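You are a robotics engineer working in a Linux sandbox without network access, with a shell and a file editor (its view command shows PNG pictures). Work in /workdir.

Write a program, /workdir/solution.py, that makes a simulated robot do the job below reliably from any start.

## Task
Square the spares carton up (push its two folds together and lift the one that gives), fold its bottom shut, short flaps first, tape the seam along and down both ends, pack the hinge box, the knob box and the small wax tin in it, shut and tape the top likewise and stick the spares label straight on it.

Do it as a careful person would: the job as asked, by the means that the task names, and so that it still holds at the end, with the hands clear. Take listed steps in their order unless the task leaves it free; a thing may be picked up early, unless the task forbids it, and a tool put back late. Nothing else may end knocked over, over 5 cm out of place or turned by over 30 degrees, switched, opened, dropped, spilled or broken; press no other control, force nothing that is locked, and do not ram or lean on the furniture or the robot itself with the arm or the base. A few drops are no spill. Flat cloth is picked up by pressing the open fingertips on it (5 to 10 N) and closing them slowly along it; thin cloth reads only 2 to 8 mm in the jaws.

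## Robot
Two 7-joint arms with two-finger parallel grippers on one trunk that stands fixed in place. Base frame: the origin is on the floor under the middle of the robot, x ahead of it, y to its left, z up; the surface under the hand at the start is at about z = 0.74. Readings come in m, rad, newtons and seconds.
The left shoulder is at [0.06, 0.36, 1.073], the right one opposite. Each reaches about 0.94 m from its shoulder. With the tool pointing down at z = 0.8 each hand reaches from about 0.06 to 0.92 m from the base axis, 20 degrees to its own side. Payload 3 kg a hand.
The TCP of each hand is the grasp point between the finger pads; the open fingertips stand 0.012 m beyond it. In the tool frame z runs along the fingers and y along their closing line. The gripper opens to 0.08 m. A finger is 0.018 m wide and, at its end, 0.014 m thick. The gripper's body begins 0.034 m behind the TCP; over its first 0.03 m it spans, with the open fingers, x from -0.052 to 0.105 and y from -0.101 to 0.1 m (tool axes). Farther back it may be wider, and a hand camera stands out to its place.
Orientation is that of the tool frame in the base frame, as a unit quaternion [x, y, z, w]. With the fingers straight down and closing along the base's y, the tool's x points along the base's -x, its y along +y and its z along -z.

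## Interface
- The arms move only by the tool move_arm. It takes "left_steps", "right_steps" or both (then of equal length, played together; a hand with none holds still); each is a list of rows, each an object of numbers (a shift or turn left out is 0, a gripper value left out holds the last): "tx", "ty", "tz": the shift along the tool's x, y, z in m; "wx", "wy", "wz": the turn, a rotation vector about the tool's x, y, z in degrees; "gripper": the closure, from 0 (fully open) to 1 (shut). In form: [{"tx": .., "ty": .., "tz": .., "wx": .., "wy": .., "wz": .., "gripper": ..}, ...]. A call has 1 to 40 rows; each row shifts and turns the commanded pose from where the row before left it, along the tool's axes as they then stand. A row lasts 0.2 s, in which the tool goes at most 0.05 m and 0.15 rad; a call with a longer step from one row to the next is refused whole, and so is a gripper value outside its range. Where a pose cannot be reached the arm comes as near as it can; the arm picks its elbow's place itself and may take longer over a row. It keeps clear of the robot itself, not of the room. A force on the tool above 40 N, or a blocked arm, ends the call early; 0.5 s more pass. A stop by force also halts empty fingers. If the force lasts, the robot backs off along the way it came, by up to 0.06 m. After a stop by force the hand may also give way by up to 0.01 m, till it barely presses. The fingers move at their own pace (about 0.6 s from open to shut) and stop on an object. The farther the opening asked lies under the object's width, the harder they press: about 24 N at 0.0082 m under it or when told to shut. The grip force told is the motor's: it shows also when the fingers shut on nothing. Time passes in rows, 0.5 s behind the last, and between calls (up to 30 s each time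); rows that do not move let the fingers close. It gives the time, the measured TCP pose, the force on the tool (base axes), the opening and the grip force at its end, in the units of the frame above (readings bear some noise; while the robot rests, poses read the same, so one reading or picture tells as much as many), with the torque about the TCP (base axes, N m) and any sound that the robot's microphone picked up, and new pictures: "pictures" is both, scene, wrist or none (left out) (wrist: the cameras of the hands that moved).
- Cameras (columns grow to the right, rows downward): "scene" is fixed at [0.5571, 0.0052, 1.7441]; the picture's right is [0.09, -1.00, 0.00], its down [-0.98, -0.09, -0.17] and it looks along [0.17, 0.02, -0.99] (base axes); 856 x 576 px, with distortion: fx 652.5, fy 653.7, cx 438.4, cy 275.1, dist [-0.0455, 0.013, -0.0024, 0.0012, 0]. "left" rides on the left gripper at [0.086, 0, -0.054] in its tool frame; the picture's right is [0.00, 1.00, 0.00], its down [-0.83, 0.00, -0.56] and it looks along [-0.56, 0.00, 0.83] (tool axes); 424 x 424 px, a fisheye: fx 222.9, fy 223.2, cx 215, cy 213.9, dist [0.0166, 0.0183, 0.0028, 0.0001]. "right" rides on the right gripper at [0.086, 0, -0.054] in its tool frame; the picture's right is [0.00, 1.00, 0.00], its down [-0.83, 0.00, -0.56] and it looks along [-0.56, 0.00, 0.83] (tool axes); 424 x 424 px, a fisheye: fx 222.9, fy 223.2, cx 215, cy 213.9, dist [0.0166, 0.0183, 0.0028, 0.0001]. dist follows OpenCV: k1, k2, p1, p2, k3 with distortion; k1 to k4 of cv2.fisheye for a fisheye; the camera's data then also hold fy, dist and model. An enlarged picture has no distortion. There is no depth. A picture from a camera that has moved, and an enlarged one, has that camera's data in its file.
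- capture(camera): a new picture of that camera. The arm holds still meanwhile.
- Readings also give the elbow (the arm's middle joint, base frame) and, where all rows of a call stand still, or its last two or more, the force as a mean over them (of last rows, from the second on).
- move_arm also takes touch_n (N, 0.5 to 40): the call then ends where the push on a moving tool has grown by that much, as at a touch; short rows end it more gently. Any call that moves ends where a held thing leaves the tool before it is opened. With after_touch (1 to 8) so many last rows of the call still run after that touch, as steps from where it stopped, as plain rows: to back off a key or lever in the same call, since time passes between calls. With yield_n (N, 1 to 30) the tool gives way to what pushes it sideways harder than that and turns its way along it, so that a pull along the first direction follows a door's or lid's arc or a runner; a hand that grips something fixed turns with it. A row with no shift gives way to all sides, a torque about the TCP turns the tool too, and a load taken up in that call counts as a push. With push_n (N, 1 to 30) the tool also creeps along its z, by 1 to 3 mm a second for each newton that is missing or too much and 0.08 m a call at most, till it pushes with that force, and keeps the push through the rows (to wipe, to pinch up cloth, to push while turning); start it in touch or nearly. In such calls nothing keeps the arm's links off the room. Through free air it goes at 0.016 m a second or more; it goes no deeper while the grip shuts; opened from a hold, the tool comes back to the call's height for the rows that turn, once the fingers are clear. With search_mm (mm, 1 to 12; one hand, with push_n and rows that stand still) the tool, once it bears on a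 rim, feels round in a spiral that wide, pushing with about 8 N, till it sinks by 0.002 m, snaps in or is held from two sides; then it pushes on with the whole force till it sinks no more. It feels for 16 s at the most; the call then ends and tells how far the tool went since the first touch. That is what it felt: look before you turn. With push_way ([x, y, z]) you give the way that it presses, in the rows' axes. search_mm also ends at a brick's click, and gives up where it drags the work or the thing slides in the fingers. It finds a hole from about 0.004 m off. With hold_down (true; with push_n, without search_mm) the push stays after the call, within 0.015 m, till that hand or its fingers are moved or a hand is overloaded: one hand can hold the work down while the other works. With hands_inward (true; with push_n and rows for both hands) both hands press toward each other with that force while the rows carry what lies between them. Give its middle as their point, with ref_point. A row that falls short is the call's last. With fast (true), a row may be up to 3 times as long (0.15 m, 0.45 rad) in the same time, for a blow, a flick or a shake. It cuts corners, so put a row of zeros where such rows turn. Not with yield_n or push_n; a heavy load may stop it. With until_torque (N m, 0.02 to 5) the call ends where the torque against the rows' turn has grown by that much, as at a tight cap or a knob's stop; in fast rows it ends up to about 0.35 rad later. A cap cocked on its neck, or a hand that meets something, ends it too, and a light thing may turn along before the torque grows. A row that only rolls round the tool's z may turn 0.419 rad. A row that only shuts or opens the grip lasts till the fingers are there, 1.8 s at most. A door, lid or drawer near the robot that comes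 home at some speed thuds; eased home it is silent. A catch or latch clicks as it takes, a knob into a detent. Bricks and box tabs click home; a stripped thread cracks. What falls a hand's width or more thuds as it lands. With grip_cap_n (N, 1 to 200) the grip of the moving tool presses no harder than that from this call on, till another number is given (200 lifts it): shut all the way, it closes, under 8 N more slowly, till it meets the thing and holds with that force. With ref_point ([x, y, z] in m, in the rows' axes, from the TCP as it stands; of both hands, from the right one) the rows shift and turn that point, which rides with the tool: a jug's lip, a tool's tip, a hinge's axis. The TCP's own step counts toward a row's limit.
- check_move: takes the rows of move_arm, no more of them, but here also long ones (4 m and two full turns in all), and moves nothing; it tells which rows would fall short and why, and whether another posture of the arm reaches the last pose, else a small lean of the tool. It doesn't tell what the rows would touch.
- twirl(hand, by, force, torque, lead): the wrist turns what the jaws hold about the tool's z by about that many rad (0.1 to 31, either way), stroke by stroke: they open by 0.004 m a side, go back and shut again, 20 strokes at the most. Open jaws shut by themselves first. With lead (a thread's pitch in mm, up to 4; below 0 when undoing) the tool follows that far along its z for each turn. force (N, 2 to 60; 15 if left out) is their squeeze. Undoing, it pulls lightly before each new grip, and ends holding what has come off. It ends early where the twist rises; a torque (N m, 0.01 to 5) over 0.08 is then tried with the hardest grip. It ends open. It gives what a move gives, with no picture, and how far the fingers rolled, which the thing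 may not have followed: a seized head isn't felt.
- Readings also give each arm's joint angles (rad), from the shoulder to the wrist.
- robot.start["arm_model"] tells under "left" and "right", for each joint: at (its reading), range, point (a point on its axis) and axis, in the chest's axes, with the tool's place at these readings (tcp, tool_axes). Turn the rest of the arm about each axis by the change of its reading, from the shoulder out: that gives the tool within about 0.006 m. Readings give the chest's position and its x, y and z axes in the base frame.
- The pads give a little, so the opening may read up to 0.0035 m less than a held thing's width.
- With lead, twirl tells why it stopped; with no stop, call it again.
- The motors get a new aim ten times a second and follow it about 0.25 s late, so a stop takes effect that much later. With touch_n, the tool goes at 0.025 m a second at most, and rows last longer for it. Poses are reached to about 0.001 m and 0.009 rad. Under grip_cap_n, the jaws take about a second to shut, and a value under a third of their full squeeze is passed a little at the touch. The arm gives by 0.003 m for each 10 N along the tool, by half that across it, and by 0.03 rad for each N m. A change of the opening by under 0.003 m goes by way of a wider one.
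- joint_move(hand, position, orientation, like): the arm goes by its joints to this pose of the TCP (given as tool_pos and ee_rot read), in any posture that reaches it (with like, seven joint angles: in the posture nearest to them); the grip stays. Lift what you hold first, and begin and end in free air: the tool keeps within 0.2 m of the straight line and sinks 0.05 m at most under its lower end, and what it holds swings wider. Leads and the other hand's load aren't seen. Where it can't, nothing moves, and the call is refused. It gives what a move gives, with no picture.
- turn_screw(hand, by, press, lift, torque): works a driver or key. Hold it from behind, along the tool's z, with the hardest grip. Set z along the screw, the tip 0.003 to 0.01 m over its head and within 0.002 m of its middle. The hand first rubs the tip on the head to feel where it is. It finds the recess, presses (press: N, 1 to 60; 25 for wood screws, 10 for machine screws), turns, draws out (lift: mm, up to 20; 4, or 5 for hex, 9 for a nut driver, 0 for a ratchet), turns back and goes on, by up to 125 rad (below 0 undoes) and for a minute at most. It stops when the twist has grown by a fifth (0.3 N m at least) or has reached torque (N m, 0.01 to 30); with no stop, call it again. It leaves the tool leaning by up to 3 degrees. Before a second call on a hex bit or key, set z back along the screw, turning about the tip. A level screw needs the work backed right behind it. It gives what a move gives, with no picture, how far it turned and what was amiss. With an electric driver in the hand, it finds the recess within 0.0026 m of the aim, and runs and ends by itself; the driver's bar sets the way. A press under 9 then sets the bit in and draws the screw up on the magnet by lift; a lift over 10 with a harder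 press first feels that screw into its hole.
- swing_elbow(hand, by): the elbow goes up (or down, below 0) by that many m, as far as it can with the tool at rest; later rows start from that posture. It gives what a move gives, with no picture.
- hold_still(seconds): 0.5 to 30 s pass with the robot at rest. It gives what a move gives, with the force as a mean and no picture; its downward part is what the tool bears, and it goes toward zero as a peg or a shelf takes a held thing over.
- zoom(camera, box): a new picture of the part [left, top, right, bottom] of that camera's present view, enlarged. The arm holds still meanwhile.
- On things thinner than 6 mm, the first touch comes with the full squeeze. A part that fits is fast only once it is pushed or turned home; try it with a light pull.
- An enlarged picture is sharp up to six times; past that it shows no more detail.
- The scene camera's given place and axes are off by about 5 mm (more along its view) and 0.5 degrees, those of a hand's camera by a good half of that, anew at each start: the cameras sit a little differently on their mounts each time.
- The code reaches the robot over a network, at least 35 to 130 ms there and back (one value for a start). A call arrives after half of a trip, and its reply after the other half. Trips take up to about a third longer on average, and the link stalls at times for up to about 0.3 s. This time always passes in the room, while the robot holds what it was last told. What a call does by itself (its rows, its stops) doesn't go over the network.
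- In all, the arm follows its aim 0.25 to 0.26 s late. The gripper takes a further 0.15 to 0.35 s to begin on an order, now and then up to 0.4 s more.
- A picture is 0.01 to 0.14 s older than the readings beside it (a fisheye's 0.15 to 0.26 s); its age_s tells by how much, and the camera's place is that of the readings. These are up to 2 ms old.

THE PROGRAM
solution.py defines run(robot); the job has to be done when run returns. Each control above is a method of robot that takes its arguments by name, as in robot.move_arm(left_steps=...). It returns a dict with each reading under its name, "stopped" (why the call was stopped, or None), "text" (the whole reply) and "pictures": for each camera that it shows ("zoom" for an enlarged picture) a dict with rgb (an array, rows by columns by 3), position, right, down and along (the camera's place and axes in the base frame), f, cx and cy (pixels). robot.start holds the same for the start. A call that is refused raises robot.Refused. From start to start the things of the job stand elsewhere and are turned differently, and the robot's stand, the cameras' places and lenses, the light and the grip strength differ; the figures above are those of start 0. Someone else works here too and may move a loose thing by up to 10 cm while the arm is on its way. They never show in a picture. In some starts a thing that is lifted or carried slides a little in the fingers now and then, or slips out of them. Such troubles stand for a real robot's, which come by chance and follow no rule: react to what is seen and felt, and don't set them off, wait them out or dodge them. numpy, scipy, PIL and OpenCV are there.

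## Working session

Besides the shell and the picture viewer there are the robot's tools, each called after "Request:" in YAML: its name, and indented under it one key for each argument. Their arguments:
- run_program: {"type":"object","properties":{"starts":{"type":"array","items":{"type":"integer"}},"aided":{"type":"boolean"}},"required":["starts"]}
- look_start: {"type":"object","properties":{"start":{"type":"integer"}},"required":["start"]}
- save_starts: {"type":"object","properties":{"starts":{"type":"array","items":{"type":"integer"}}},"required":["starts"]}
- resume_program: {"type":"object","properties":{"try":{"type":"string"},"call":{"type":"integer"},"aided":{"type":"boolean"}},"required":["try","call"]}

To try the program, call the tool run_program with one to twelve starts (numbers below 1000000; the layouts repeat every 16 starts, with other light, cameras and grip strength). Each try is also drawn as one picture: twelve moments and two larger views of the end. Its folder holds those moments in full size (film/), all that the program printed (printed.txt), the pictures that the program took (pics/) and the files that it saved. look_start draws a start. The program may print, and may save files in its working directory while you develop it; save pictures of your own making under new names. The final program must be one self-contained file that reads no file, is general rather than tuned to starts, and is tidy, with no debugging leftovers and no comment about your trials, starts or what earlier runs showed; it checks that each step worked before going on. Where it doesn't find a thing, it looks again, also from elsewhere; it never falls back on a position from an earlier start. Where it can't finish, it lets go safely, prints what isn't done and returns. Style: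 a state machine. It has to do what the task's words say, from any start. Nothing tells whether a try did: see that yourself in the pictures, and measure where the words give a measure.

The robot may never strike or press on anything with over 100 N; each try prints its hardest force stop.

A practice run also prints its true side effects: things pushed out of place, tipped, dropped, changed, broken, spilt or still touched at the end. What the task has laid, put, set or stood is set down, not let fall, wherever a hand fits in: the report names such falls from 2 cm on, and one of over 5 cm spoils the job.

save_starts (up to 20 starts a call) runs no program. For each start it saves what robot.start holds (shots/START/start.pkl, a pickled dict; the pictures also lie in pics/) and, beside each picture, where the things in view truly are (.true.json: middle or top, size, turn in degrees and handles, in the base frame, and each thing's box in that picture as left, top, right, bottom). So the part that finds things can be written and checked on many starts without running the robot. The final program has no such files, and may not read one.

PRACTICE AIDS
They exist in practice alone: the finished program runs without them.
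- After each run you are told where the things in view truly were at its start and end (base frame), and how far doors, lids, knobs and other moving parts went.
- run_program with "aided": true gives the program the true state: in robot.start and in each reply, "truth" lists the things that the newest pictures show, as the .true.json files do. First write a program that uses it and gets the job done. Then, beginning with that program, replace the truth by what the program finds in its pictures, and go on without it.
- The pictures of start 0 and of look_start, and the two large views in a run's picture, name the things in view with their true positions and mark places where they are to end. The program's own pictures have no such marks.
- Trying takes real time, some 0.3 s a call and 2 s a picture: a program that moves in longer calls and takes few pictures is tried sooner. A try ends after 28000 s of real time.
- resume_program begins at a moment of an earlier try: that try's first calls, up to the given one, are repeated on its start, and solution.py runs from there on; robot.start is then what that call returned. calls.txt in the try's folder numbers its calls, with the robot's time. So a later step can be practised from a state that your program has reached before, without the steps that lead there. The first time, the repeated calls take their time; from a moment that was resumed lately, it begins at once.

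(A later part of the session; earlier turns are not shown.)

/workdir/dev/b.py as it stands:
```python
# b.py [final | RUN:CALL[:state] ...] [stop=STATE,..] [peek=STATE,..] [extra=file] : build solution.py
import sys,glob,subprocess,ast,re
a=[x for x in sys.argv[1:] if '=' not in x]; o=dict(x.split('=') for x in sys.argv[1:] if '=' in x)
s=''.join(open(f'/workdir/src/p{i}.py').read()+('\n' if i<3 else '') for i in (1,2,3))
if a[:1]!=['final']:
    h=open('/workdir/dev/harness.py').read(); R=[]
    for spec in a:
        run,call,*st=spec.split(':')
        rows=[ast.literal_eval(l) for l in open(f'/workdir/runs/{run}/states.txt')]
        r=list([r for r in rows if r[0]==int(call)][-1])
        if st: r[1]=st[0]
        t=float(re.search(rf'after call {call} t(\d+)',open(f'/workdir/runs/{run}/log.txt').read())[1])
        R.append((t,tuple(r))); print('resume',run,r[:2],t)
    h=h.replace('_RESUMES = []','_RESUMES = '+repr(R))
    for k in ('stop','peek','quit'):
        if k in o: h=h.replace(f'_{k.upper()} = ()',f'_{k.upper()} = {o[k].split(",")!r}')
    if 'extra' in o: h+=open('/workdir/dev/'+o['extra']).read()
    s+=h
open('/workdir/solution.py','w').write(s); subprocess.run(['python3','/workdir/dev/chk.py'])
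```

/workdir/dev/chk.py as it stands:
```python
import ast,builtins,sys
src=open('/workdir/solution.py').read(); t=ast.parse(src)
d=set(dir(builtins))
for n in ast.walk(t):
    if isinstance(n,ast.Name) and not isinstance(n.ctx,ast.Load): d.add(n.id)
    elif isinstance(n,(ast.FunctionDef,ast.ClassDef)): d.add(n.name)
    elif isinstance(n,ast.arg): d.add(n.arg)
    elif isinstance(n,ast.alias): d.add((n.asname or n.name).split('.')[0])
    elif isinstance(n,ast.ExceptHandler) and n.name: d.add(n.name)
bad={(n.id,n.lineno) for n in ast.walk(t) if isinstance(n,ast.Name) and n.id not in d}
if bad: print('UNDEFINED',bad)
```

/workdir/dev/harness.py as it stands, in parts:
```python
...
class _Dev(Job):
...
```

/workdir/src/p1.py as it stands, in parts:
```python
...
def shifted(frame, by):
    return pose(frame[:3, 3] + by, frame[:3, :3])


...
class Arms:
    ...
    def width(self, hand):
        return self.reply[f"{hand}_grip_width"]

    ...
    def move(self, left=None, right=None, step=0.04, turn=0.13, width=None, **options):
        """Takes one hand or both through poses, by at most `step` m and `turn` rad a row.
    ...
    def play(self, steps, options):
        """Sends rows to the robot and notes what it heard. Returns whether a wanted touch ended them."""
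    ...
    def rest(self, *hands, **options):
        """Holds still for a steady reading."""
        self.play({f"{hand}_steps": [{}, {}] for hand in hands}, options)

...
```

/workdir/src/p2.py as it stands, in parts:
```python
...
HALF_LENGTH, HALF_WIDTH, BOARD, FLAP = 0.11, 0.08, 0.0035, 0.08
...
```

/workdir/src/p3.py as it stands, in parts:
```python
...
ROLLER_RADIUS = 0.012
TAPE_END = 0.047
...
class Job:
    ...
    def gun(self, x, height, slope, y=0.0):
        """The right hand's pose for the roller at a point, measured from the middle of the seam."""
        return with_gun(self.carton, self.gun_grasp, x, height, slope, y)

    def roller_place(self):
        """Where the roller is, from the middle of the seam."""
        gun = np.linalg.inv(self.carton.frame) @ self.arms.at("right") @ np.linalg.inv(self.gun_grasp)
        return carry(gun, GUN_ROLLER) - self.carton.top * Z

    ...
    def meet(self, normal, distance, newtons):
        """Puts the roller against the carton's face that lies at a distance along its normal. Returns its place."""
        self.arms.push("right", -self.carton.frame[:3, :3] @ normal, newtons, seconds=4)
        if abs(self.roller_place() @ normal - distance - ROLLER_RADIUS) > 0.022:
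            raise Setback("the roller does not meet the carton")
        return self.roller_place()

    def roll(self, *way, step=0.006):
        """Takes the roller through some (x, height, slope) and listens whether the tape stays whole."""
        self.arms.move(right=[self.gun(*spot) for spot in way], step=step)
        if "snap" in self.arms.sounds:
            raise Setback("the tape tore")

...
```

```bash
cd /workdir; cat src/p1.py; cat dev/harness.py
```

```text
"""Erects, tapes, packs, shuts and labels the spares carton.

The file has four parts: poses, the arms, sight (outlines of simple solids are fitted to the pictures of
the two hand cameras) and the job itself, a state machine. Lengths are in metres and angles in degrees.
"""
from collections import Counter
from contextlib import suppress
from dataclasses import dataclass, replace
from functools import partial
from itertools import product

import cv2
import numpy as np
from scipy.spatial.transform import Rotation

X, Y, Z = np.eye(3)
SIDE = {"left": 1, "right": -1}
TABLE = 0.74

# The hand, in its tool frame.
OPEN = 0.08
FINGERTIP = 0.012
FINGER_HALF_WIDTH = 0.009
FINGER_THICKNESS = 0.014
CAMERA = np.array([0.086, 0.0, -0.054])
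GIVE = 0.0005  # metres by which the arm gives way for each newton


class Setback(Exception):
    """A step did not turn out as it should."""


# ---------------------------------------------------------------------------------------------- poses

def sin(degrees):
    return np.sin(np.radians(degrees))


def cos(degrees):
    return np.cos(np.radians(degrees))


def wrap(degrees, period=360):
    return (degrees + period / 2) % period - period / 2


def unit(vector):
    return np.asarray(vector, float) / np.linalg.norm(vector)


def heading(vector):
    return np.degrees(np.arctan2(vector[1], vector[0]))


def rot(axis, degrees):
    return Rotation.from_rotvec(unit(axis) * np.radians(degrees)).as_matrix()


def pose(position, rotation=np.eye(3)):
    matrix = np.eye(4)
    matrix[:3, :3], matrix[:3, 3] = rotation, position
    return matrix


def standing(x, y, yaw, z=TABLE):
    """The frame of a thing that stands level."""
    return pose([x, y, z], rot(Z, yaw))


def axes(z, x):
    """The rotation with this z axis whose x axis lies as near as it can to the one given."""
    y = unit(np.cross(z, x))
    return np.column_stack([np.cross(y, unit(z)), y, unit(z)])


def down(yaw):
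    """Fingers straight down; at yaw 0 the hand's camera is on the robot's side."""
    return rot(Z, yaw) @ axes(-Z, -X)


def carry(frame, points):
    """Points given in a frame, in the axes that the frame is given in."""
    return np.asarray(points, float) @ frame[:3, :3].T + frame[:3, 3]


def shifted(frame, by):
    return pose(frame[:3, 3] + by, frame[:3, :3])


def raised(frame, by):
    return shifted(frame, by * Z)


def backed(frame, by):
    """A hand pose drawn back along the fingers."""
    return shifted(frame, -by * frame[:3, 2])


def touching(point, rotation, across=0.0, along=0.0):
    """The hand pose that puts a spot on the fingers' ends (its tool x and y) at a point."""
    return pose(np.asarray(point) - rotation @ [across, along, FINGERTIP], rotation)


def between(start, end):
    """Shift and rotation vector (rad) from one pose to another, in the first one's axes."""
    step = np.linalg.inv(start) @ end
    return step[:3, 3], Rotation.from_matrix(step[:3, :3]).as_rotvec()


def blend(start, end, share):
    shift, turn = between(start, end)
    return start @ pose(share * shift, Rotation.from_rotvec(share * turn).as_matrix())


# ----------------------------------------------------------------------------------------------- arms

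class Arms:
    """Moves the hands through poses given in the base frame and keeps the newest readings."""

    def __init__(self, robot):
        self.robot = robot
        self.reply = robot.start
        self.aim = {hand: self.at(hand) for hand in SIDE}
        self.load = {hand: 0.0 for hand in SIDE}
        self.sounds = ""

    def at(self, hand):
        return pose(self.reply[f"{hand}_tool_pos"], Rotation.from_quat(self.reply[f"{hand}_ee_rot"]).as_matrix())

    def force(self, hand):
        """What pushes on the hand, apart from the weight of its load."""
        return np.array(self.reply[f"{hand}_ft_force"]) + self.load[hand] * Z

    def width(self, hand):
        return self.reply[f"{hand}_grip_width"]

    def shoulder(self, hand):
        return np.array(self.reply["chest position"]) + [0.06, 0.36 * SIDE[hand], 0]

    def wrist(self, hand, target):
        """Where the wrist is for a hand pose, from the shoulder."""
        return backed(target, 0.21)[:3, 3] - self.shoulder(hand)

    def twist(self, hand, target):
        """How far the last joint is turned for a pose with the fingers roughly down, outward being positive."""
        return wrap(SIDE[hand] * (heading(-target[:3, 0]) - heading(self.wrist(hand, target))) + 45) - 45

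    def reaches(self, hand, target, spare=0.0):
        """Whether the arm is long enough for a pose and its last joint turns far enough."""
        wrist = self.wrist(hand, target)
        axial = wrist @ target[:3, 2]
        radial = np.linalg.norm(wrist - axial * target[:3, 2])
        return np.hypot(axial, radial - 0.088) < 0.705 - spare and -200 < self.twist(hand, target) < 105

    def wound(self, hand, way):
        """A way from the hand's aim, with half-way poses where the short way round would pass the wrist's stop."""
        poses = []
        for start, end in zip([self.aim[hand], *way], way):
            first, last = (heading(self.wrist(hand, at)) + SIDE[hand] * self.twist(hand, at) for at in (start, end))
            if abs(last - first) > 150 and max(start[2, 2], end[2, 2]) < -0.45:
                poses.append(pose(blend(start, end, 0.4)[:3, 3], down((first + last) / 2)))
            poses.append(end)
        return poses

    def move(self, left=None, right=None, step=0.04, turn=0.13, width=None, **options):
        """Takes one hand or both through poses, by at most `step` m and `turn` rad a row.

        Returns whether a touch (option touch_n) ended the move. Any other stop is a setback.
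        """
        ways = {hand: way for hand, way in (("left", left), ("right", right)) if way is not None}
        widths = width if isinstance(width, dict) else {hand: width for hand in ways}
        for hand, way in ways.items():
            if np.linalg.norm(self.force(hand)) < 1.6:
                self.aim[hand] = self.at(hand)
            ways[hand] = self.wound(hand, [way] if isinstance(way, np.ndarray) else list(way))
        rows = self.rows(ways, step, turn)
        for first in range(0, len(rows), 40):
            steps = {f"{hand}_steps": [] for hand in ways}
            for row, hand in product(rows[first:first + 40], ways):
                shift, spin = between(self.aim[hand], row[hand])
                values = map(float, [*shift, *np.degrees(spin)])
                steps[f"{hand}_steps"].append(dict(zip(("tx", "ty", "tz", "wx", "wy", "wz"), values)))
                self.aim[hand] = row[hand]
            for hand in ways:
                if widths.get(hand) is not None:
                    steps[f"{hand}_steps"][0]["gripper"] = self.closure(widths[hand])
            if self.play(steps, options):
                return True
            self.check_arrival(ways)
        return False

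    def rows(self, ways, step, turn):
        """Cuts the hands' ways into rows that keep in time with each other and begin and end gently."""
        legs = max(map(len, ways.values()))
        ways = {hand: [self.aim[hand]] + way + way[-1:] * (legs - len(way)) for hand, way in ways.items()}
        lengths = [max(np.linalg.norm(part) / most + 1e-6 for way in ways.values()
                       for part, most in zip(between(way[leg], way[leg + 1]), (step, turn))) for leg in range(legs)]
        total = sum(lengths)
        pace = [0.6] + [1.0] * int(np.ceil(max(total - 1.3, 0))) + [0.5, 0.2] if total > 0.3 else [1.0]
        progress = np.interp(np.cumsum(pace) / sum(pace) * total, np.cumsum([0] + lengths), range(legs + 1))
        return [{hand: blend(way[leg], way[leg + 1], reached - leg) for hand, way in ways.items()}
                for reached in progress for leg in [min(int(reached), legs - 1)]]

    def play(self, steps, options):
        """Sends rows to the robot and notes what it heard. Returns whether a wanted touch ended them."""
        self.reply = self.robot.move_arm(**steps, **options)
        self.sounds += str(self.reply.get("heard") or "")
        stopped = self.reply["stopped"]
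        if stopped:
            self.aim = {hand: self.at(hand) for hand in SIDE}
            if "touch_n" not in options or "as much as" not in stopped:
                raise Setback(f"the arm {stopped}")
        return bool(stopped)

    def check_arrival(self, hands):
        """Takes a small miss into the hand's aim; a large one is a setback."""
        for hand in hands:
            shift, turn = map(np.linalg.norm, between(self.at(hand), self.aim[hand]))
            shift -= 0.0008 * np.linalg.norm(self.force(hand))
            if shift > 0.006 or turn > 0.07:
                self.aim[hand] = self.at(hand)
            if shift > 0.025 or turn > 0.25:
                raise Setback(f"the {hand} hand fell short of its aim")

    @staticmethod
    def closure(width):
        return float(np.clip(1 - width / OPEN, 0, 1))

    def grip(self, hand, width, **options):
        """Sends the fingers to an opening and returns the one that they reach."""
        self.play({f"{hand}_steps": [{"gripper": self.closure(width)}]}, options)
        return self.width(hand)

    def rest(self, *hands, **options):
        """Holds still for a steady reading."""
        self.play({f"{hand}_steps": [{}, {}] for hand in hands}, options)

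    def lift_elbow(self, hand):
        """Over many moves the elbow creeps out toward the side wall; in free air, this brings it back on top."""
        joints = list(self.reply[f"{hand}_joint angles"])
        if abs(joints[2]) > 0.25:
            joints[0], joints[2] = joints[0] + joints[2] * np.cos(joints[1]), 0.0
            self.reply = self.robot.joint_move(hand=hand, position=list(self.reply[f"{hand}_tool_pos"]),
                                               orientation=list(self.reply[f"{hand}_ee_rot"]), like=joints)
            self.aim[hand] = self.at(hand)

    def feel(self, hand, target, newtons):
        """Moves toward a pose till the hand touches something, which has to be felt twice in one place to count."""
        touched = None
        for _ in range(6):
            if not self.move(**{hand: target}, touch_n=newtons):
                return False
            before, touched = touched, self.at(hand)[:3, 3]
            if before is not None and np.linalg.norm(touched - before) < 0.004:
                break
        return True

    def push(self, hand, direction, newtons, seconds=1.5, **options):
        """Creeps along a direction till the hand bears on something with this force."""
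        way = [float(part) for part in self.aim[hand][:3, :3].T @ direction]
        self.play({f"{hand}_steps": [{}] * round(seconds / 0.2)}, dict(options, push_n=newtons, push_way=way))
        self.aim[hand] = shifted(self.at(hand), GIVE * newtons * direction)


def gaze(target, yaw, tilt, distance):
    """The hand pose whose camera has `target` in the middle of what the fingers leave free."""
    rotation = rot(Z, yaw) @ rot(Y, -tilt) @ down(0)
    return pose(np.asarray(target) - rotation @ (CAMERA + distance * np.array([-sin(14), 0, cos(14)])), rotation)




# ---- development harness
import pickle as _pk, base64 as _b64
_RESUMES = []
_STOP = ()
_PEEK = ()
_QUIT = ()
_log = open("log.txt", "w", buffering=1)
np.set_printoptions(precision=3, suppress=True, linewidth=200)
_THINGS = {t.name: t for t in (*ITEMS, GUN, LABEL, FLAT)}


def _brief(ts):
    T = {t["name"].replace("spares carton ", ""): t for t in ts}
    o = ""
    if "inside" in T: o += f"in{np.array(T['inside']['top'])} y{T['inside']['yaw']:.0f}"
    for k, t in T.items():
        if "now" in t and (abs(t["now"]) > 3.5 or "wall" in k) and k not in ("back wall", "right wall"): o += f" {''.join(w[0] for w in k.split())}{t['now']:.0f}"
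    for k in _WATCH:
        if k in T: o += f" {k[-4:]}{np.array(T[k]['centre'])} y{T[k]['yaw']:.0f} t{T[k]['tilt']}"
    return o


_WATCH = []


class _Proxy:
    state = None

    def __init__(s, robot):
        s.r, s.start, s.Refused, s.n, s.last, s.truth, s.joints = robot, robot.start, robot.Refused, 0, robot.start, [], []

    def __getattr__(s, name):
        def call(**kw):
            import sys
            f, chain = sys._getframe(1), []
            while f and f.f_code.co_name != "step":
                if f.f_code.co_name not in ("play", "move", "both"): chain.append(f"{f.f_code.co_name}:{f.f_lineno}")
                f = f.f_back
            s.n += 1
            peek = name == 'move_arm' and s.state in _PEEK and 'pictures' not in kw
            if peek: kw['pictures'] = 'scene'
            r = s.last = getattr(s.r, name)(**kw)
            o = f"  {s.n} t{r['time']:.0f} {'<'.join(chain[:3])}"
            for h in SIDE:
                if h + "_steps" in kw:
                    o += f" {h[0].upper()}{np.array(r[h + '_tool_pos'])} f{np.round(r[h + '_ft_force'], 1)} w{r[h + '_grip_width'] * 1000:.1f}"
            for h in SIDE:
                if len(kw.get(h + "_steps", [])) == 1 and r[h + "_grip_force"] > 5: o += f" g{r[h + '_grip_force']:.0f}"
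            if name == "joint_move": o += f" JM {np.round(kw['like'], 1)} -> {np.round(r[kw['hand'] + '_joint angles'], 1)}"
            if r.get("heard"): o += " HEARD " + str(r["heard"])[:60]
            if r["stopped"]: o += " TOUCH" + r["stopped"][14:18] if "as much" in r["stopped"] else " STOP " + r["stopped"][11:100]
            for k in r:
                if k not in s.start and k not in ("heard", "stopped", "text", "pictures", "truth") and not any(w in k for w in ("mean", "allow", "stops so", "stopped in")): o += f" [{k[:90]}: {str(r[k])[:40]}]"
            s.joints.append((s.n, r["time"], {k: r[k] for k in r if "joint angles" in k or "elbow" in k or "tool_pos" in k or "ee_rot" in k or "moment" in k}))
            _pk.dump(s.joints, open("joints.pkl", "wb"))
            if kw.get("pictures") and r.get("truth"):
                s.truth.append((s.n, r["truth"])); _pk.dump(s.truth, open("truth.pkl", "wb"))
            print(o, file=_log)
            if peek: print('    T ' + _brief(r.get('truth') or []), file=_log)
            return r
        return call


def _enc(v):
    if isinstance(v, Thing): return ("T", v.name)
    if isinstance(v, Carton): return ("C", v.posture, [float(x) for x in v.numbers()])
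    if isinstance(v, dict): return ("D", [(_enc(k), _enc(x)) for k, x in v.items()])
    if isinstance(v, np.ndarray): return ("A", v.tolist())
    if isinstance(v, (list, tuple)): return ("L" if isinstance(v, list) else "U", [_enc(x) for x in v])
    return ("V", float(v) if isinstance(v, np.floating) else v)


def _dec(v):
    k = v[0]
    if k == "T": return _THINGS[v[1]]
    if k == "C": return Carton(v[1], 0, 0, 0).adjusted(v[2])
    if k == "D": return {_dec(a): _dec(b) for a, b in v[1]}
    if k == "A": return np.array(v[1])
    if k in "LU": return (list if k == "L" else tuple)(_dec(x) for x in v[1])
    return v[1]


_fit = fit
def fit(views, colour, model, guess, *a, **k):
    n, sc = _fit(views, colour, model, guess, *a, **k)
    if sc > 0.45: print(f"    fit {colour} {n[:8]} score {sc:.2f} from {np.array(guess[:3])}", file=_log)
    return n, sc


class _Dev(Job):
    begun = False

    def step(s, state):
        p = s.arms.robot
        name = state.__name__
        if (name in _STOP and s.begun) or getattr(p, "quit_now", None) is True: return None
        s.begun = name != 'survey' or s.begun
        p.state = name
        print(f"STATE {name} after call {p.n} t{p.last['time']:.0f} {s.carton.posture if s.carton else ''}", file=_log)
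        d = {k: v for k, v in s.__dict__.items() if k not in ("arms", "begun", "visits", "setbacks") and not callable(v)}
        with open("states.txt", "a") as f: print(repr((p.n, name, _enc(d), _enc(s.arms.aim), _enc(s.arms.load))), file=f)
        def logged():
            try:
                return state()
            except Exception as e:
                print(f"SETBACK {name}: {e!r}", file=_log)
                if any(name.startswith(q) for q in _QUIT): p.quit_now = True
                raise
        logged.__name__ = name
        return Job.step(s, logged)

    def look_inside(s):
        seen = Job.look_inside(s)
        T = {t["name"]: t for t in s.arms.reply.get("truth") or []}
        print("    INSIDE", {k.name[-9:]: round(v * 1000) for k, v in seen.items()}, "truth",
              {k[-9:]: (np.round(carry(np.linalg.inv(s.carton.frame), t["centre"]) * 1000).astype(int).tolist(), t["tilt"]) for k, t in T.items() if k in ("hinge box", "knob box", "small wax tin") and s.carton.is_under(t["centre"])}, file=_log)
        return seen


def run(robot):
    p = _Proxy(robot)
    job = _Dev(p)
    if _RESUMES:
        def far(e):
            aim = _dec(e[1][3])
            return sum(np.linalg.norm(aim[h][:3, 3] - robot.start[h + "_tool_pos"]) for h in SIDE) + 0.001 * abs(e[0] - robot.start["time"])
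        p.n, name, d, aim, load = min(_RESUMES, key=far)[1]
        job.__dict__.update(_dec(d)); job.arms.aim, job.arms.load = _dec(aim), _dec(load)
        first = getattr(job, name)
        def survey():
            del job.survey
            return first
        job.survey = survey
    job.run()
```

```bash
cd /workdir; python3 dev/fw.py '05[01]*'; python3 dev/lg.py 051_start273 s | head -40; python3 dev/lg.py 051_start287 s | head -30
```

```text
050 256 inv y0.04 yaw-1 g20 F2.2 4.3 r r M [-0.06 -0.55 -0.04] -18:(-2,2,-0.4) -1:(-2,-5,0.6) 25:(-1,-3,0.6)
050 256 upr y0.04 yaw-0 g21 F1.0 3.5 r r M [ 0.04 -0.56  0.06] -18:(4,-0,0.4) -1:(4,-0,0.4) 23:(4,-0,0.4)
050 258 inv y0.06 yaw1 g31 F1.8 4.6 r r M [-0.01 -0.76 -0.08] 24:(-2,-2,0.2)
050 258 upr y0.06 yaw0 g31 F1.2 4.1 r r M [-0.01 -0.65  0.07] -18:(3,-1,-0.5) -1:(3,-1,-0.5) 24:(4,-1,-0.5)
050 261 inv y0.00 yaw-1 g30 F2.8 6.0 r r M [-0.06 -0.74 -0.05] -18:(-3,-0,0.1) -1:(-3,-6,0.1) 24:(-2,-4,1.1)
050 261 upr y0.01 yaw0 g30 F0.2 5.5 r r M [ 0.01 -0.75  0.07] -18:(3,-1,-0.1) -1:(3,-1,-0.1) 24:(4,-1,-0.1)
050 263 inv y0.02 yaw-2 g35 F0.6 6.2 r r M [-0.03 -0.89 -0.05] -18:(-3,4,0.5) -1:(-3,-4,0.5) 24:(-2,-3,1.5)
050 263 upr y0.02 yaw0 g35 F1.2 6.0 r r M [ 0.03 -0.9   0.07] -18:(2,2,-0.1) -1:(2,1,-0.1) 24:(4,1,-0.1)
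050 264 inv y-0.05 yaw-1 g32 F0.5 5.1 r r M [-0.05 -0.79 -0.06] 24:(-3,-4,1.4)
050 264 upr y-0.05 yaw0 g33 F1.3 5.2 r r M [ 0.06 -0.8   0.08] -18:(2,-1,-0.5) -1:(2,-1,-0.5) 24:(3,-1,-0.5)
050 267 inv y-0.05 yaw-1 g38 F0.7 6.5 r r M [-0.05 -0.99 -0.08] -18:(-3,3,0.4) -1:(-3,-4,1.4) 24:(-1,-3,1.4)
050 267 inv y-0.05 yaw-1 g39 F0.1 4.9 r r M [-0.04 -0.93 -0.05] -19:(-4,2,0.9) -1:(-4,1,0.9) 24:(-3,2,0.9)
050 267 upr y-0.05 yaw0 g39 F0.5 4.8 r r M [ 0.07 -0.88  0.08] -18:(3,1,-0.1) -1:(3,1,-0.1) 24:(4,1,-0.1)
050 270 inv y0.04 yaw-0 g41 F2.4 5.5 r r M [-0.07 -0.86 -0.05] -18:(-2,4,0.3) -1:(-3,-3,1.3) 24:(-2,-3,1.3)
050 270 upr y0.04 yaw0 g41 F0.9 5.9 r r M [ 0.05 -1.01  0.08] -18:(3,1,-0.2) -1:(3,1,-0.2) 24:(4,1,-0.2)
051 273 inv y-0.05 yaw-2 g21 F0.6 2.8 - - M [-0.04 -0.37 -0.05] -18:(-4,3,0.3) -1:(-4,-2,1.3) 15:(-6,-18,-6.7)
051 273 inv y-0.07 yaw-10 g21 F1.6 2.8 - - M [-0.19 -0.4  -0.15] -18:(-3,3,0.6) -1:(-2,2,0.6) 15:(-4,1,-0.4)
051 273 inv y-0.07 yaw-10 g21 F2.7 4.2 - - M [-0.19 -0.42 -0.26] -18:(-3,2,0.3) -1:(-2,1,0.3) 15:(-8,-9,-3.7)
051 273 inv y-0.08 yaw-15 g21 F2.6 3.7 - - M [-0.15 -0.49 -0.07] -19:(-1,1,0.6) -1:(-1,2,0.6) 15:(-5,-5,-2.4)
051 273 inv y-0.09 yaw-18 g21 F1.8 3.1 - - M [-0.22 -0.35 -0.19] -19:(-1,1,0.7) -1:(-1,1,0.7)
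051 275 inv y-0.04 yaw-2 g33 F2.1 6.2 r r M [-0.08 -0.82 -0.08] -18:(-1,1,0.8) -1:(-2,-3,0.8) 24:(-1,-2,0.8)
051 275 upr y-0.05 yaw-0 g33 F1.4 5.8 r r M [-0.04 -0.8   0.08] -18:(3,1,0.3) -1:(3,0,0.3) 24:(4,0,0.3)
051 276 inv y0.00 yaw-1 g31 F2.0 4.9 r r M [-0.09 -0.8  -0.06] -18:(-3,0,0.7) -1:(-4,-4,0.7) 24:(-3,-4,0.7)
051 276 upr y0.00 yaw-0 g31 F1.8 4.4 r r M [-0.01 -0.74  0.08] -18:(4,1,0.2) -1:(4,1,0.2) 23:(4,1,0.2)
051 278 inv y0.00 yaw-1 g23 F1.1 5.2 r r M [ 0.02 -0.7  -0.06] -18:(-3,2,0.3) -1:(-3,-3,1.3) 24:(-2,-2,1.3)
051 278 upr y-0.00 yaw1 g24 F1.7 3.4 r r M [ 0.03 -0.69  0.1 ] -18:(5,-0,-0.7) -1:(6,-0,-0.7) 24:(6,-0,-0.7)
051 281 inv y0.01 yaw-1 g33 F0.0 5.0 r r M [-0.06 -0.85 -0.07] -18:(-3,-1,0.3) -1:(-4,-6,1.3) 24:(-3,-5,1.3)
051 281 upr y0.00 yaw-0 g33 F1.4 5.6 r r M [-0.01 -0.83  0.09] -18:(3,-1,0.4) -1:(3,-1,0.4) 26:(4,-1,0.4)
051 282 inv y-0.04 yaw1 g38 F1.2 5.8 r r M [-0.07 -1.   -0.09] -18:(-0,0,-0.0) -1:(-0,-7,-0.0) 24:(1,-5,-0.0)
051 282 upr y-0.05 yaw1 g38 F0.5 5.6 r r M [ 0.07 -1.05  0.08] -18:(5,-0,0.1) -1:(5,-1,0.1) 24:(6,-1,0.1)
051 284 inv y0.00 yaw1 g33 F1.4 6.3 r r M [-0.08 -0.88 -0.1 ] -18:(-3,-2,-0.0) -1:(-3,-3,-0.0) 24:(-2,-3,-0.0)
051 284 upr y0.00 yaw1 g33 F0.9 4.7 r r M [ 0.09 -0.84  0.09] -18:(3,0,-0.0) -1:(3,-1,-0.0) 24:(3,-1,-0.0)
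051 285 inv y-0.05 yaw-0 g39 F1.2 5.9 r r M [-0.04 -0.96 -0.08] -18:(-2,2,-0.6) -1:(-2,-5,0.4) 24:(-0,-5,0.4)
051 287 inv y-0.05 yaw-2 g21 F-0.5 3.5 - - M [-0.04 -0.53 -0.03] 15:(-4,-17,-5.3)
051 287 inv y-0.08 yaw-8 g22 F1.3 4.3 - - M [-0.1  -0.49 -0.05] 15:(-3,-3,-2.5)
051 287 inv y-0.08 yaw-10 g22 F1.2 3.4 - - M [-0.2  -0.51 -0.19] -19:(-2,4,0.3) -1:(-2,4,0.3) 15:(-4,-1,-1.7)
051 287 inv y-0.09 yaw-13 g22 F1.0 3.1 r - M [-0.16 -0.51 -0.06] -19:(-2,4,0.5) -1:(-2,2,0.5) 15:(-3,-16,-7.5)
051 287 inv y-0.10 yaw-20 g22 F2.0 3.2 - - M [-0.21 -0.43 -0.04] -19:(-2,3,0.2) -1:(-2,3,0.2)
051 288 inv y0.04 yaw0 g22 F1.2 4.2 r r M [-0.04 -0.46 -0.06] -18:(-3,2,-0.4) -1:(-3,-4,0.6) 25:(-1,-3,0.6)
051 288 upr y0.05 yaw1 g22 F2.0 4.0 r r M [ 0.03 -0.54  0.07] -18:(4,-1,-0.6) -1:(4,-1,-0.6) 23:(4,-1,-0.6)
051 290 inv y0.07 yaw-0 g38 F1.9 5.3 r r M [-0.06 -0.99 -0.1 ] 24:(-1,-5,0.4)
051 290 upr y0.07 yaw-1 g38 F2.0 5.8 r r M [ 0.05 -0.94  0.1 ] -18:(3,-1,-0.3) -1:(3,-1,-0.3) 24:(4,-1,-0.3)
051 293 inv y-0.01 yaw-1 g23 F1.2 3.6 r r M [-0.06 -0.52 -0.09] -18:(-4,5,-0.1) -1:(-4,-2,0.9) 24:(-3,-2,0.9)
051 293 upr y-0.00 yaw-0 g23 F-0.5 4.4 r - M [ 0.08 -0.59  0.04] -18:(2,1,0.4) -1:(2,1,0.4) 15:(6,-5,-2.6)
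051 293 upr y-0.01 yaw-3 g23 F1.1 4.2 r r M [ 0.03 -0.64  0.03] -18:(3,1,0.0) -1:(3,1,0.0) 23:(3,1,0.0)
survey@0 clear_space@6 clear_space@19 
   SETBACK clear_space: Setback('the fingers came down on something by the hinge box')
take_stock@26 clear_space@33 clear_space@45 clear_space@55 clear_space@68 place_flat@68 square_up@77 stand_up@90 fold_short_flaps@100 turn_lengthwise@105 spread_back_flap@113 fold_front_flap@118 fold_back_flap@127 hold_shut@135 fetch_gun@142 tape_far_end@153 
   SETBACK tape_far_end: Setback('the tape did not run')
take_stock@166 hold_shut@170 fetch_gun@177 tape_far_end@188 
   SETBACK tape_far_end: Setback('the tape did not run')
take_stock@201 hold_shut@205 fetch_gun@212 tape_far_end@223 
   SETBACK tape_far_end: Setback('the tape did not run')
take_stock@236 hold_shut@241 fetch_gun@248 tape_far_end@259 
   SETBACK tape_far_end: Setback('the tape did not run')
take_stock@272 hold_shut@277 fetch_gun@284 tape_far_end@295 
   SETBACK tape_far_end: Setback('the tape did not run')

survey@0 clear_space@6 clear_space@18 clear_space@28 clear_space@40 place_flat@40 square_up@49 stand_up@62 fold_short_flaps@71 turn_lengthwise@76 spread_back_flap@84 fold_front_flap@90 fold_back_flap@99 hold_shut@107 fetch_gun@114 tape_far_end@125 
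   SETBACK tape_far_end: Setback('the tape did not run')
take_stock@138 hold_shut@142 fetch_gun@149 tape_far_end@160 
   SETBACK tape_far_end: Setback('the tape did not run')
take_stock@173 hold_shut@178 fetch_gun@185 tape_far_end@196 
   SETBACK tape_far_end: Setback('the tape did not run')
take_stock@209 hold_shut@214 fetch_gun@221 tape_far_end@232 
   SETBACK tape_far_end: Setback('the tape did not run')
take_stock@245 hold_shut@250 fetch_gun@257 tape_far_end@268 
   SETBACK tape_far_end: Setback('the tape did not run')
```

```bash
cd /workdir; python3 dev/lg.py 051_start273 135 166; cat dev/fw.py; grep -n "tape_far_end" -A14 runs/051_start256/log.txt runs/050_start256/log.txt 2>/dev/null | head -30 | cut -c1-200
```

```text
fit shaded card [.644 -.049 -2.33 89.193 54.248 43.644 85.277 83.883] score .75 from [.642 -.043 -2.333]
fit shaded card [.644 -.049 -2.345 89.053 54.325 -16.624 84.09 83.458] score .60 from [.642 -.043 -2.333]
fit shaded card [.644 -.049 -2.327 89.186 54.253 43.643 85.286 83.892] score .75 from [.644 -.049 -2.33]
fit shaded card [.644 -.049 -2.346 89.039 54.333 -16.616 84.084 83.438] score .60 from [.644 -.049 -2.33]
STATE hold_shut after call 135 t322 inverted
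136 t326 hold_shut:1270<logged:1696 L[.614 -.047 1.004] f[-.3 -.7 -.4] w79.7
137 t327 hold_shut:1272<logged:1696 L[.614 -.049 .988] f[-.4 -.7 -.5] w73.1
138 t329 hold_shut:1272<logged:1696 L[.613 -.048 .977] f[-.5 -.5 2.3] w57.3
139 t330 hold_shut:1272<logged:1696 L[.613 -.047 .966] f[-.2 .2 3.1] w42.1
140 t332 hold_shut:1272<logged:1696 L[.613 -.048 .951] f[1.5 .4 6.1] w30.4
141 t334 hold_down:1279<hold_shut:1273<logged:1696 L[.613 -.048 .938] f[1.5 1.3 7.7] w30.1
142 t336 push:261<hold_down:1280<hold_shut:1273 L[.613 -.048 .938] f[.7 .5 17.] w30.2 [left_still pressing with: 17]
STATE fetch_gun after call 142 t336 inverted
143 t340 views<close_in:822<pick_up:891 R[.664 -.577 .89] f[1.3 .2 -1.2] w79.9 [left_still pressing with: 17]
fit red [.668 -.533 65.073 .74] score .83 from [.666 -.535 65.102]
145 t343 pick_up:893<fetch_gun:1349<logged:1696 R[.667 -.57 .803] f[.3 -.2 .6] w44.3 [left_still pressing with: 17]
146 t345 pick_up:894<fetch_gun:1349<logged:1696 R[.668 -.573 .768] f[-.3 -.8 .3] w44.3 [left_still pressing with: 17]
147 t346 grip<pick_up:896<fetch_gun:1349 R[.668 -.573 .769] f[.2 .2 2.9] w21.9 g21 [left_still pressing with: 17]
148 t348 pick_up:901<fetch_gun:1349<logged:1696 R[.668 -.573 .829] f[.1 .5 -4.] w21.9 [left_still pressing with: 17]
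149 t357 fetch_gun:1351<logged:1696 R[.769 -.101 1.142] f[.7 -.6 -4.5] w21.9 [left_still pressing with: 17]
150 t358 fetch_gun:1351<logged:1696 R[.793 -.056 1.144] f[-.8 .2 -3.6] w21.9 [left_still pressing with: 17]
151 t359 views<fetch_gun:1353<logged:1696 R[.791 -.054 1.144] f[0. -.4 -4.3] w21.9 g21 [left_still pressing with: 17]
fit red [3.178 -0. -.001 .216] score .46 from [0. 0. 0.]
153 t362 fetch_gun:1354<logged:1696 R[.785 -.055 1.057] f[.8 .5 -3.8] w21.9 [left_still pressing with: 17]
STATE tape_far_end after call 153 t362 inverted
154 t367 push:261<meet:1306<tape_far_end:1359 R[.77 -.054 1.057] f[.6 -.1 -3.5] w21.9 [left_still pressing with: 17]
155 t369 tape_far_end:1360<logged:1696 R[.763 -.054 1.066] f[2.8 -.8 -3.6] w22.2 [left_still pressing with: 17]
156 t372 roll:1313<tape_far_end:1362<logged:1696 R[.753 -.053 1.126] f[-.9 -.1 -4.3] w21.8 [left_still pressing with: 17]
SETBACK tape_far_end: Setback('the tape did not run')
157 t374 put_gun_back:1332<let_go:758 R[.752 -.053 1.158] f[.1 .2 -4.] w21.8 [left_still pressing with: 17]
158 t376 put_gun_back:1333<let_go:758 L[.614 -.011 1.045] f[-.5 -.2 .4] w31.0
159 t382 put_gun_back:1334<let_go:758 R[.6 -.473 1.03] f[-.6 -.5 -3.7] w21.8
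160 t386 set_down:918<put_gun_back:1336<let_go:758 R[.669 -.573 .792] f[.2 .8 -4.8] w21.8
161 t388 feel:251<set_down:919<put_gun_back:1336 R[.67 -.575 .769] f[-.1 .1 -1.6] w21.8 TOUCH 3 (
162 t389 feel:251<set_down:919<put_gun_back:1336 R[.67 -.574 .769] f[.7 -.5 -4.] w21.8 g21 TOUCH 1 (
163 t391 grip<release:912<set_down:920 R[.669 -.575 .769] f[-.2 .6 -.1] w38.1
164 t392 set_down:922<put_gun_back:1336<let_go:758 R[.668 -.573 .86] f[.1 -.1 .6] w38.1
165 t396 let_go:761 R[.668 -.572 1.069] f[.4 .6 .6] w38.1
166 t397 let_go:761 L[.613 -.012 1.071] f[.6 -.1 -.1] w31.0
STATE take_stock after call 166 t397 inverted

# fw.py GLOB : far wall pass: grip, forces, widths, heard
import sys,glob,re,pickle,ast
exec(''.join(open(f'/workdir/src/p{i}.py').read() for i in (1,2,3)))
for d in sorted(f for g in sys.argv[1:] for f in glob.glob('/workdir/runs/'+g)):
    L={int(m[1]):l for l in open(d+'/log.txt') if (m:=re.match(r'  (\d+) t',l))}; TR=pickle.load(open(d+'/truth.pkl','rb')); J={n:r for n,t,r in pickle.load(open(d+'/joints.pkl','rb'))}
    for r in map(ast.literal_eval,open(d+'/states.txt')):
        if r[1]!='tape_far_end': continue
        D=dict((a[1],b) for a,b in r[2][1]); c=D['carton']; c=Carton(c[1],0,0,0).adjusted(c[2]); n=r[0]
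        g=[re.search(r' g(\d+)',L[k]) for k in range(n-8,n)]; g=[x[1] for x in g if x][-1]
        F=lambda k:[float(x) for x in re.search(r' R\[.*?\] f\[(.*?)\]',L[k])[1].split()]
        def tr(k,ts):
            T={t['name'].replace('spares carton ',''):t for t in ts}
            if 'inside' not in T: return ''
            i=T['inside']; p=carry(np.linalg.inv(c.frame),i['top'])*1000
            return f"{k-n}:({p[0]:.0f},{p[1]:.0f},{wrap(i['yaw']-c.yaw,180):.1f})"
        before=[tr(k,ts) for k,ts in TR if n-20<k<=n and tr(k,ts)]; after=[tr(k,ts) for k,ts in TR if k>n and tr(k,ts)]
        print(d[-12:-9],d[-3:],c.posture[:3],f'y{c.y:.2f} yaw{c.yaw:.0f} g{g} F{F(n+1)[0]:.1f} {F(n+2)[0]:.1f}',*['r' if 'rip' in L[k] else '-' for k in (n+2,n+3)],'M',np.round(J[n+2]['right_moment'],2),*before[:1],*before[-1:],*after[:1])
runs/050_start256/log.txt:206:STATE tape_far_end after call 140 t318 inverted
runs/050_start256/log.txt:207:  141 t323 push:259<meet:1286<tape_far_end:1337 R[0.768 0.038 1.058] f[ 2.2  0.3 -3.4] w22.0 [left_still pressing with: 17]
runs/050_start256/log.txt:208:  142 t325 tape_far_end:1338<logged:1670 R[0.763 0.038 1.065] f[ 4.3 -0.6 -4.3] w22.6 HEARD rip [left_still pressing with: 17]
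runs/050_start256/log.txt:209:  143 t328 roll:1293<tape_far_end:1340<logged:1670 R[0.754 0.04  1.127] f[-0.5  1.1 -3.7] w21.9 HEARD rip [left_still pressing with: 17]
runs/050_start256/log.txt:210:  144 t333 push:259<meet:1286<tape_far_end:1342 R[0.754 0.04  1.115] f[-0.4  0.  -1.5] w21.9 HEARD rip [left_still pressing with: 17]
runs/050_start256/log.txt:211:  145 t335 roll:1293<tape_far_end:1343<logged:1670 R[0.715 0.039 1.115] f[ 1.1 -0.5  4.1] w21.9 HEARD rip [left_still pressing with: 17]
runs/050_start256/log.txt-212-STATE tape_seam after call 145 t335 inverted
runs/050_start256/log.txt-213-  146 t340 tape_seam:1355<logged:1670 L[0.64  0.105 0.96 ] f[ 0.1 -0.2  0.1] w31.8
runs/050_start256/log.txt-214-  147 t341 hold_down:1261<tape_seam:1357<logged:1670 L[0.644 0.102 0.939] f[-2.3  0.3 12.3] w31.2
runs/050_start256/log.txt-215-  148 t344 push:259<hold_down:1262<tape_seam:1357 L[0.644 0.102 0.939] f[-4.8  1.2 18.6] w31.2 [left_still pressing with: 17]
runs/050_start256/log.txt-216-  149 t349 roll:1293<tape_seam:1358<logged:1670 R[0.438 0.043 1.073] f[1.4 0.1 0.6] w22.6 HEARD rip, rip, rip, rip [left_still pressing with: 17]
runs/050_start256/log.txt-217-STATE tape_near_end after call 149 t349 inverted
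runs/050_start256/log.txt-218-  150 t355 roll:1293<tape_near_end:1364<logged:1670 R[0.35  0.045 1.015] f[ 1.1 -0.3 -4.2] w21.9 HEARD rip [left_still pressing with: 17]
runs/050_start256/log.txt-219-  151 t360 push:259<meet:1286<tape_near_end:1365 R[0.367 0.045 1.015] f[-3.9 -0.6 -3.8] w21.9 [left_still pressing with: 17]
runs/050_start256/log.txt-220-  152 t362 roll:1293<tape_near_end:1366<logged:1670 R[0.368 0.043 0.976] f[-3.6 -0.2 -4.2] w22.3 HEARD rip [left_still pressing with: 17]
runs/050_start256/log.txt-221-  153 t365 tape_near_end:1369<logged:1670 R[0.406 0.041 1.016] f[ 1.  -0.4 -3.6] w22.4 [left_still pressing with: 17]
runs/050_start256/log.txt-222-  154 t367 tape_near_end:1369<logged:1670 R[0.431 0.043 1.034] f[ 0.1  0.  -3.7] w22.4 [left_still pressing with: 17]
runs/050_start256/log.txt-223-  155 t368 tape_near_end:1369<logged:1670 R[0.447 0.043 1.043] f[-2.6  0.  -2.9] w22.4 HEARD snap [left_still pressing with: 17]
runs/050_start256/log.txt-224-STATE check_tape after call 155 t368 inverted
runs/050_start256/log.txt-225-  156 t371 put_gun_back:1311<check_tape:1376<logged:1670 R[0.418 0.045 1.144] f[ 0.  -0.7 -4.5] w22.4 [left_still pressing with: 17]
--
runs/050_start256/log.txt:437:STATE tape_far_end after call 296 t717 upright
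runs/050_start256/log.txt:438:  297 t722 push:259<meet:1286<tape_far_end:1337 R[0.77  0.044 0.977] f[ 1.   0.8 -4.3] w21.9 [left_still pressing with: 17]
runs/050_start256/log.txt:439:  298 t723 tape_far_end:1338<logged:1670 R[0.764 0.045 0.986] f[ 3.5  0.5 -3.9] w22.3 HEARD rip [left_still pressing with: 17]
runs/050_start256/log.txt:440:  299 t727 roll:1293<tape_far_end:1340<logged:1670 R[0.755 0.045 1.048] f[ 0.8 -0.2 -4.4] w22.3 HEARD rip [left_still pressing with: 17]
runs/050_start256/log.txt:441:  300 t731 push:259<meet:1286<tape_far_end:1342 R[0.755 0.045 1.036] f[-0.1  0.  -1.5] w22.3 HEARD rip [left_still pressing with: 17]
runs/050_start256/log.txt:442:  301 t734 roll:1293<tape_far_end:1343<logged:1670 R[0.717 0.044 1.036] f[0.6 0.2 3.9] w22.3 HEARD rip [left_still pressing with: 17]
runs/050_start256/log.txt-443-STATE tape_seam after call 301 t734 upright
runs/050_start256/log.txt-444-  302 t738 tape_seam:1355<logged:1670 L[0.645 0.106 0.88 ] f[0.1 1.2 0.1] w31.0
runs/050_start256/log.txt-445-  303 t740 hold_down:1261<tape_seam:1357<logged:1670 L[0.642 0.104 0.859] f[-1.9 -0.3 13. ] w31.0
```

```bash
cd /workdir; python3 dev/lg.py 051_start287 107 138; ls runs/051_start285 runs/051_start285/film; python3 dev/lg.py 051_start285 s
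```

```text
fit shaded card [.645 -.054 -1.732 87.977 50.727 43.065 85.407 88.261] score .73 from [.645 -.048 -2.223]
fit shaded card [.645 -.055 -1.783 87.412 50.739 -4.825 84.252 81.18] score .56 from [.645 -.048 -2.223]
fit shaded card [.645 -.054 -1.729 87.972 50.733 43.063 85.578 88.254] score .73 from [.645 -.054 -1.732]
fit shaded card [.645 -.055 -1.814 87.747 50.742 -4.881 84.037 81.561] score .59 from [.645 -.054 -1.732]
STATE hold_shut after call 107 t260 inverted
108 t263 hold_shut:1270<logged:1696 L[.614 -.053 1.005] f[.2 .3 0.] w79.8
109 t265 hold_shut:1272<logged:1696 L[.615 -.053 .986] f[.2 .6 -.2] w72.9
110 t266 hold_shut:1272<logged:1696 L[.615 -.054 .978] f[-.2 .1 1.7] w57.0
111 t268 hold_shut:1272<logged:1696 L[.614 -.055 .966] f[.7 .4 3.4] w41.9
112 t270 hold_shut:1272<logged:1696 L[.615 -.055 .953] f[.9 -.5 6.2] w30.7
113 t271 hold_down:1279<hold_shut:1273<logged:1696 L[.616 -.056 .938] f[1. -.8 9.9] w30.3
114 t273 push:261<hold_down:1280<hold_shut:1273 L[.616 -.056 .938] f[.6 .3 16.9] w30.3 [left_still pressing with: 17]
STATE fetch_gun after call 114 t273 inverted
115 t277 views<close_in:822<pick_up:891 R[.757 -.546 .889] f[-1.5 .6 .3] w80.1 [left_still pressing with: 17]
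fit red [.728 -.515 99.72 .74] score .89 from [.734 -.514 100.732]
117 t280 pick_up:893<fetch_gun:1349<logged:1696 R[.751 -.548 .805] f[-.7 -.2 -.3] w44.0 [left_still pressing with: 17]
118 t282 pick_up:894<fetch_gun:1349<logged:1696 R[.747 -.548 .769] f[.6 .5 .5] w44.0 [left_still pressing with: 17]
119 t284 grip<pick_up:896<fetch_gun:1349 R[.747 -.548 .769] f[.6 .5 .8] w22.0 g22 [left_still pressing with: 17]
120 t286 pick_up:901<fetch_gun:1349<logged:1696 R[.748 -.548 .829] f[.4 -.4 -4.7] w22.0 [left_still pressing with: 17]
121 t295 fetch_gun:1351<logged:1696 R[.684 -.256 1.131] f[-.4 .5 -4.2] w22.0 [left_still pressing with: 17]
122 t297 fetch_gun:1351<logged:1696 R[.794 -.059 1.144] f[-.1 -.4 -3.9] w22.0 [left_still pressing with: 17]
123 t298 views<fetch_gun:1353<logged:1696 R[.792 -.06 1.144] f[.7 .5 -3.9] w22.0 g21 [left_still pressing with: 17]
fit red [1.365 .004 0. .073] score .50 from [0. 0. 0.]
125 t301 fetch_gun:1354<logged:1696 R[.788 -.062 1.057] f[.6 -.9 -4.5] w22.0 [left_still pressing with: 17]
STATE tape_far_end after call 125 t301 inverted
126 t306 push:261<meet:1306<tape_far_end:1359 R[.773 -.061 1.058] f[-.5 -.7 -3.9] w22.0 [left_still pressing with: 17]
127 t308 tape_far_end:1360<logged:1696 R[.764 -.061 1.064] f[3.5 .1 -3.5] w22.1 [left_still pressing with: 17]
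128 t311 roll:1313<tape_far_end:1362<logged:1696 R[.754 -.061 1.125] f[-1. .4 -3.8] w22.0 [left_still pressing with: 17]
SETBACK tape_far_end: Setback('the tape did not run')
129 t313 put_gun_back:1332<let_go:758 R[.755 -.061 1.159] f[0. 0. -4.6] w22.0 [left_still pressing with: 17]
130 t315 put_gun_back:1333<let_go:758 L[.617 -.017 1.046] f[-.8 -.1 -.1] w31.0
131 t320 put_gun_back:1334<let_go:758 R[.602 -.454 1.03] f[-.3 .5 -4.6] w22.0
132 t327 set_down:918<put_gun_back:1336<let_go:758 R[.748 -.55 .796] f[.2 -.3 -4.6] w22.0
133 t329 feel:251<set_down:919<put_gun_back:1336 R[.748 -.548 .769] f[.3 -.4 -1.9] w22.0 TOUCH 3 (
134 t330 feel:251<set_down:919<put_gun_back:1336 R[.747 -.548 .769] f[.3 -1.1 -3.1] w22.0 g22 TOUCH 1 (
135 t331 grip<release:912<set_down:920 R[.748 -.548 .769] f[0. .2 0.] w38.2
136 t333 set_down:922<put_gun_back:1336<let_go:758 R[.746 -.549 .859] f[.2 -.2 -.3] w38.2
137 t336 let_go:761 R[.747 -.547 1.07] f[.2 .2 -.4] w38.2
138 t337 let_go:761 L[.617 -.017 1.07] f[-.1 .2 -.6] w31.0
STATE take_stock after call 138 t337 inverted

runs/051_start285:
calls.txt
film
film.png
joints.pkl
log.txt
pics
printed.txt
solution.py
states.txt
truth.pkl

runs/051_start285/film:
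00_0s.png
01_30s.png
02_56s.png
03_91s.png
04_117s.png
05_146s.png
06_183s.png
07_231s.png
08_289s.png
09_411s.png
10_510s.png
11_604s.png
survey@0 clear_space@6 clear_space@18 clear_space@28 clear_space@40 place_flat@40 square_up@48 stand_up@61 fold_short_flaps@71 turn_lengthwise@76 spread_back_flap@85 fold_front_flap@90 fold_back_flap@99 hold_shut@107 fetch_gun@114 tape_far_end@125 tape_seam@130 tape_near_end@134 check_tape@139 turn_over@150 spread_back_flap@161 pack@167 make_room@179 
   SETBACK make_room: Setback('the carton is not as it should be')
take_stock@217 
   SETBACK take_stock: Setback('the carton is not as it should be')
take_stock@227 
   SETBACK take_stock: Setback('the carton is not as it should be')
take_stock@235 
   SETBACK take_stock: Setback('the carton is not as it should be')
take_stock@245 
   SETBACK take_stock: Setback('the carton is not as it should be')
take_stock@253 
   SETBACK take_stock: Setback('the carton is not as it should be')
```

```bash
cd /workdir; cat > dev/x7.py <<'EOF'


def _note(s, what):
    a = s.arms; a.play({"right_steps": [{}] * 7}, {})
    m = [v for k, v in a.reply.items() if "mean" in k and "right" in k]
    print(f"  P {what} roller{s.roller_place()*1000} mean{m} M{a.reply['right_moment']} w{a.width('right')*1000:.1f} sounds[{a.sounds}]", file=_log)
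    a.sounds = ""

def _try(s):
    a = s.arms
    _note(s, "free")
    wall = s.meet(X, HALF_LENGTH + BOARD, 3)[0]
    _note(s, "met")
    for d in (4, 9, 14, 20, 27, 20, 14, 9):
        a.move(right=s.gun(wall - d / 1000, -TAPE_END, 80), step=0.004); _note(s, f"d{d}")
    a.move(right=s.gun(0.14, -TAPE_END, 80), step=0.006); _note(s, "free")
    a.move(right=s.gun(0.14, -TAPE_END, 72), step=0.006); _note(s, "free 72")
    wall2 = s.meet(X, HALF_LENGTH + BOARD, 3)[0]
    for d in (4, 9, 14, 20):
        a.move(right=s.gun(wall2 - d / 1000, -TAPE_END, 72), step=0.004); _note(s, f"72 d{d}")
    a.move(right=s.gun(0.14, -TAPE_END, 72), step=0.006)
    a.move(right=s.gun(0.14, -TAPE_END, 80), step=0.006); _note(s, "free")
    for h, d in ((-47, 9), (-38, 11), (-28, 13), (-18, 15), (-8, 17), (2, 18), (12, 18), (22, 18)):
        a.move(right=s.gun(wall - d / 1000, h / 1000, 80), step=0.004); _note(s, f"h{h} d{d}")
    a.rest("right", pictures="both")
    s.gun_grasp = shifted(s.gun_grasp, (ROLLER_RADIUS - s.meet(Z, 0, 4)[2]) * X); _note(s, "top")
    s.roll((0.095, 0.008, 80), (0.062, 0.008, 83)); _note(s, "rolled")
    a.rest("right", pictures="both")
    return None
_try.__name__ = "tape_far_end"
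_Dev.tape_far_end = _try
EOF
python3 dev/b.py 051_start273:135:take_stock 051_start287:107:take_stock extra=x7.py; grep -n "mean" runs/051_start273/calls.txt | head -3
```

```text
resume 051_start273 [135, 'take_stock'] 322.0
resume 051_start287 [107, 'take_stock'] 260.0
```

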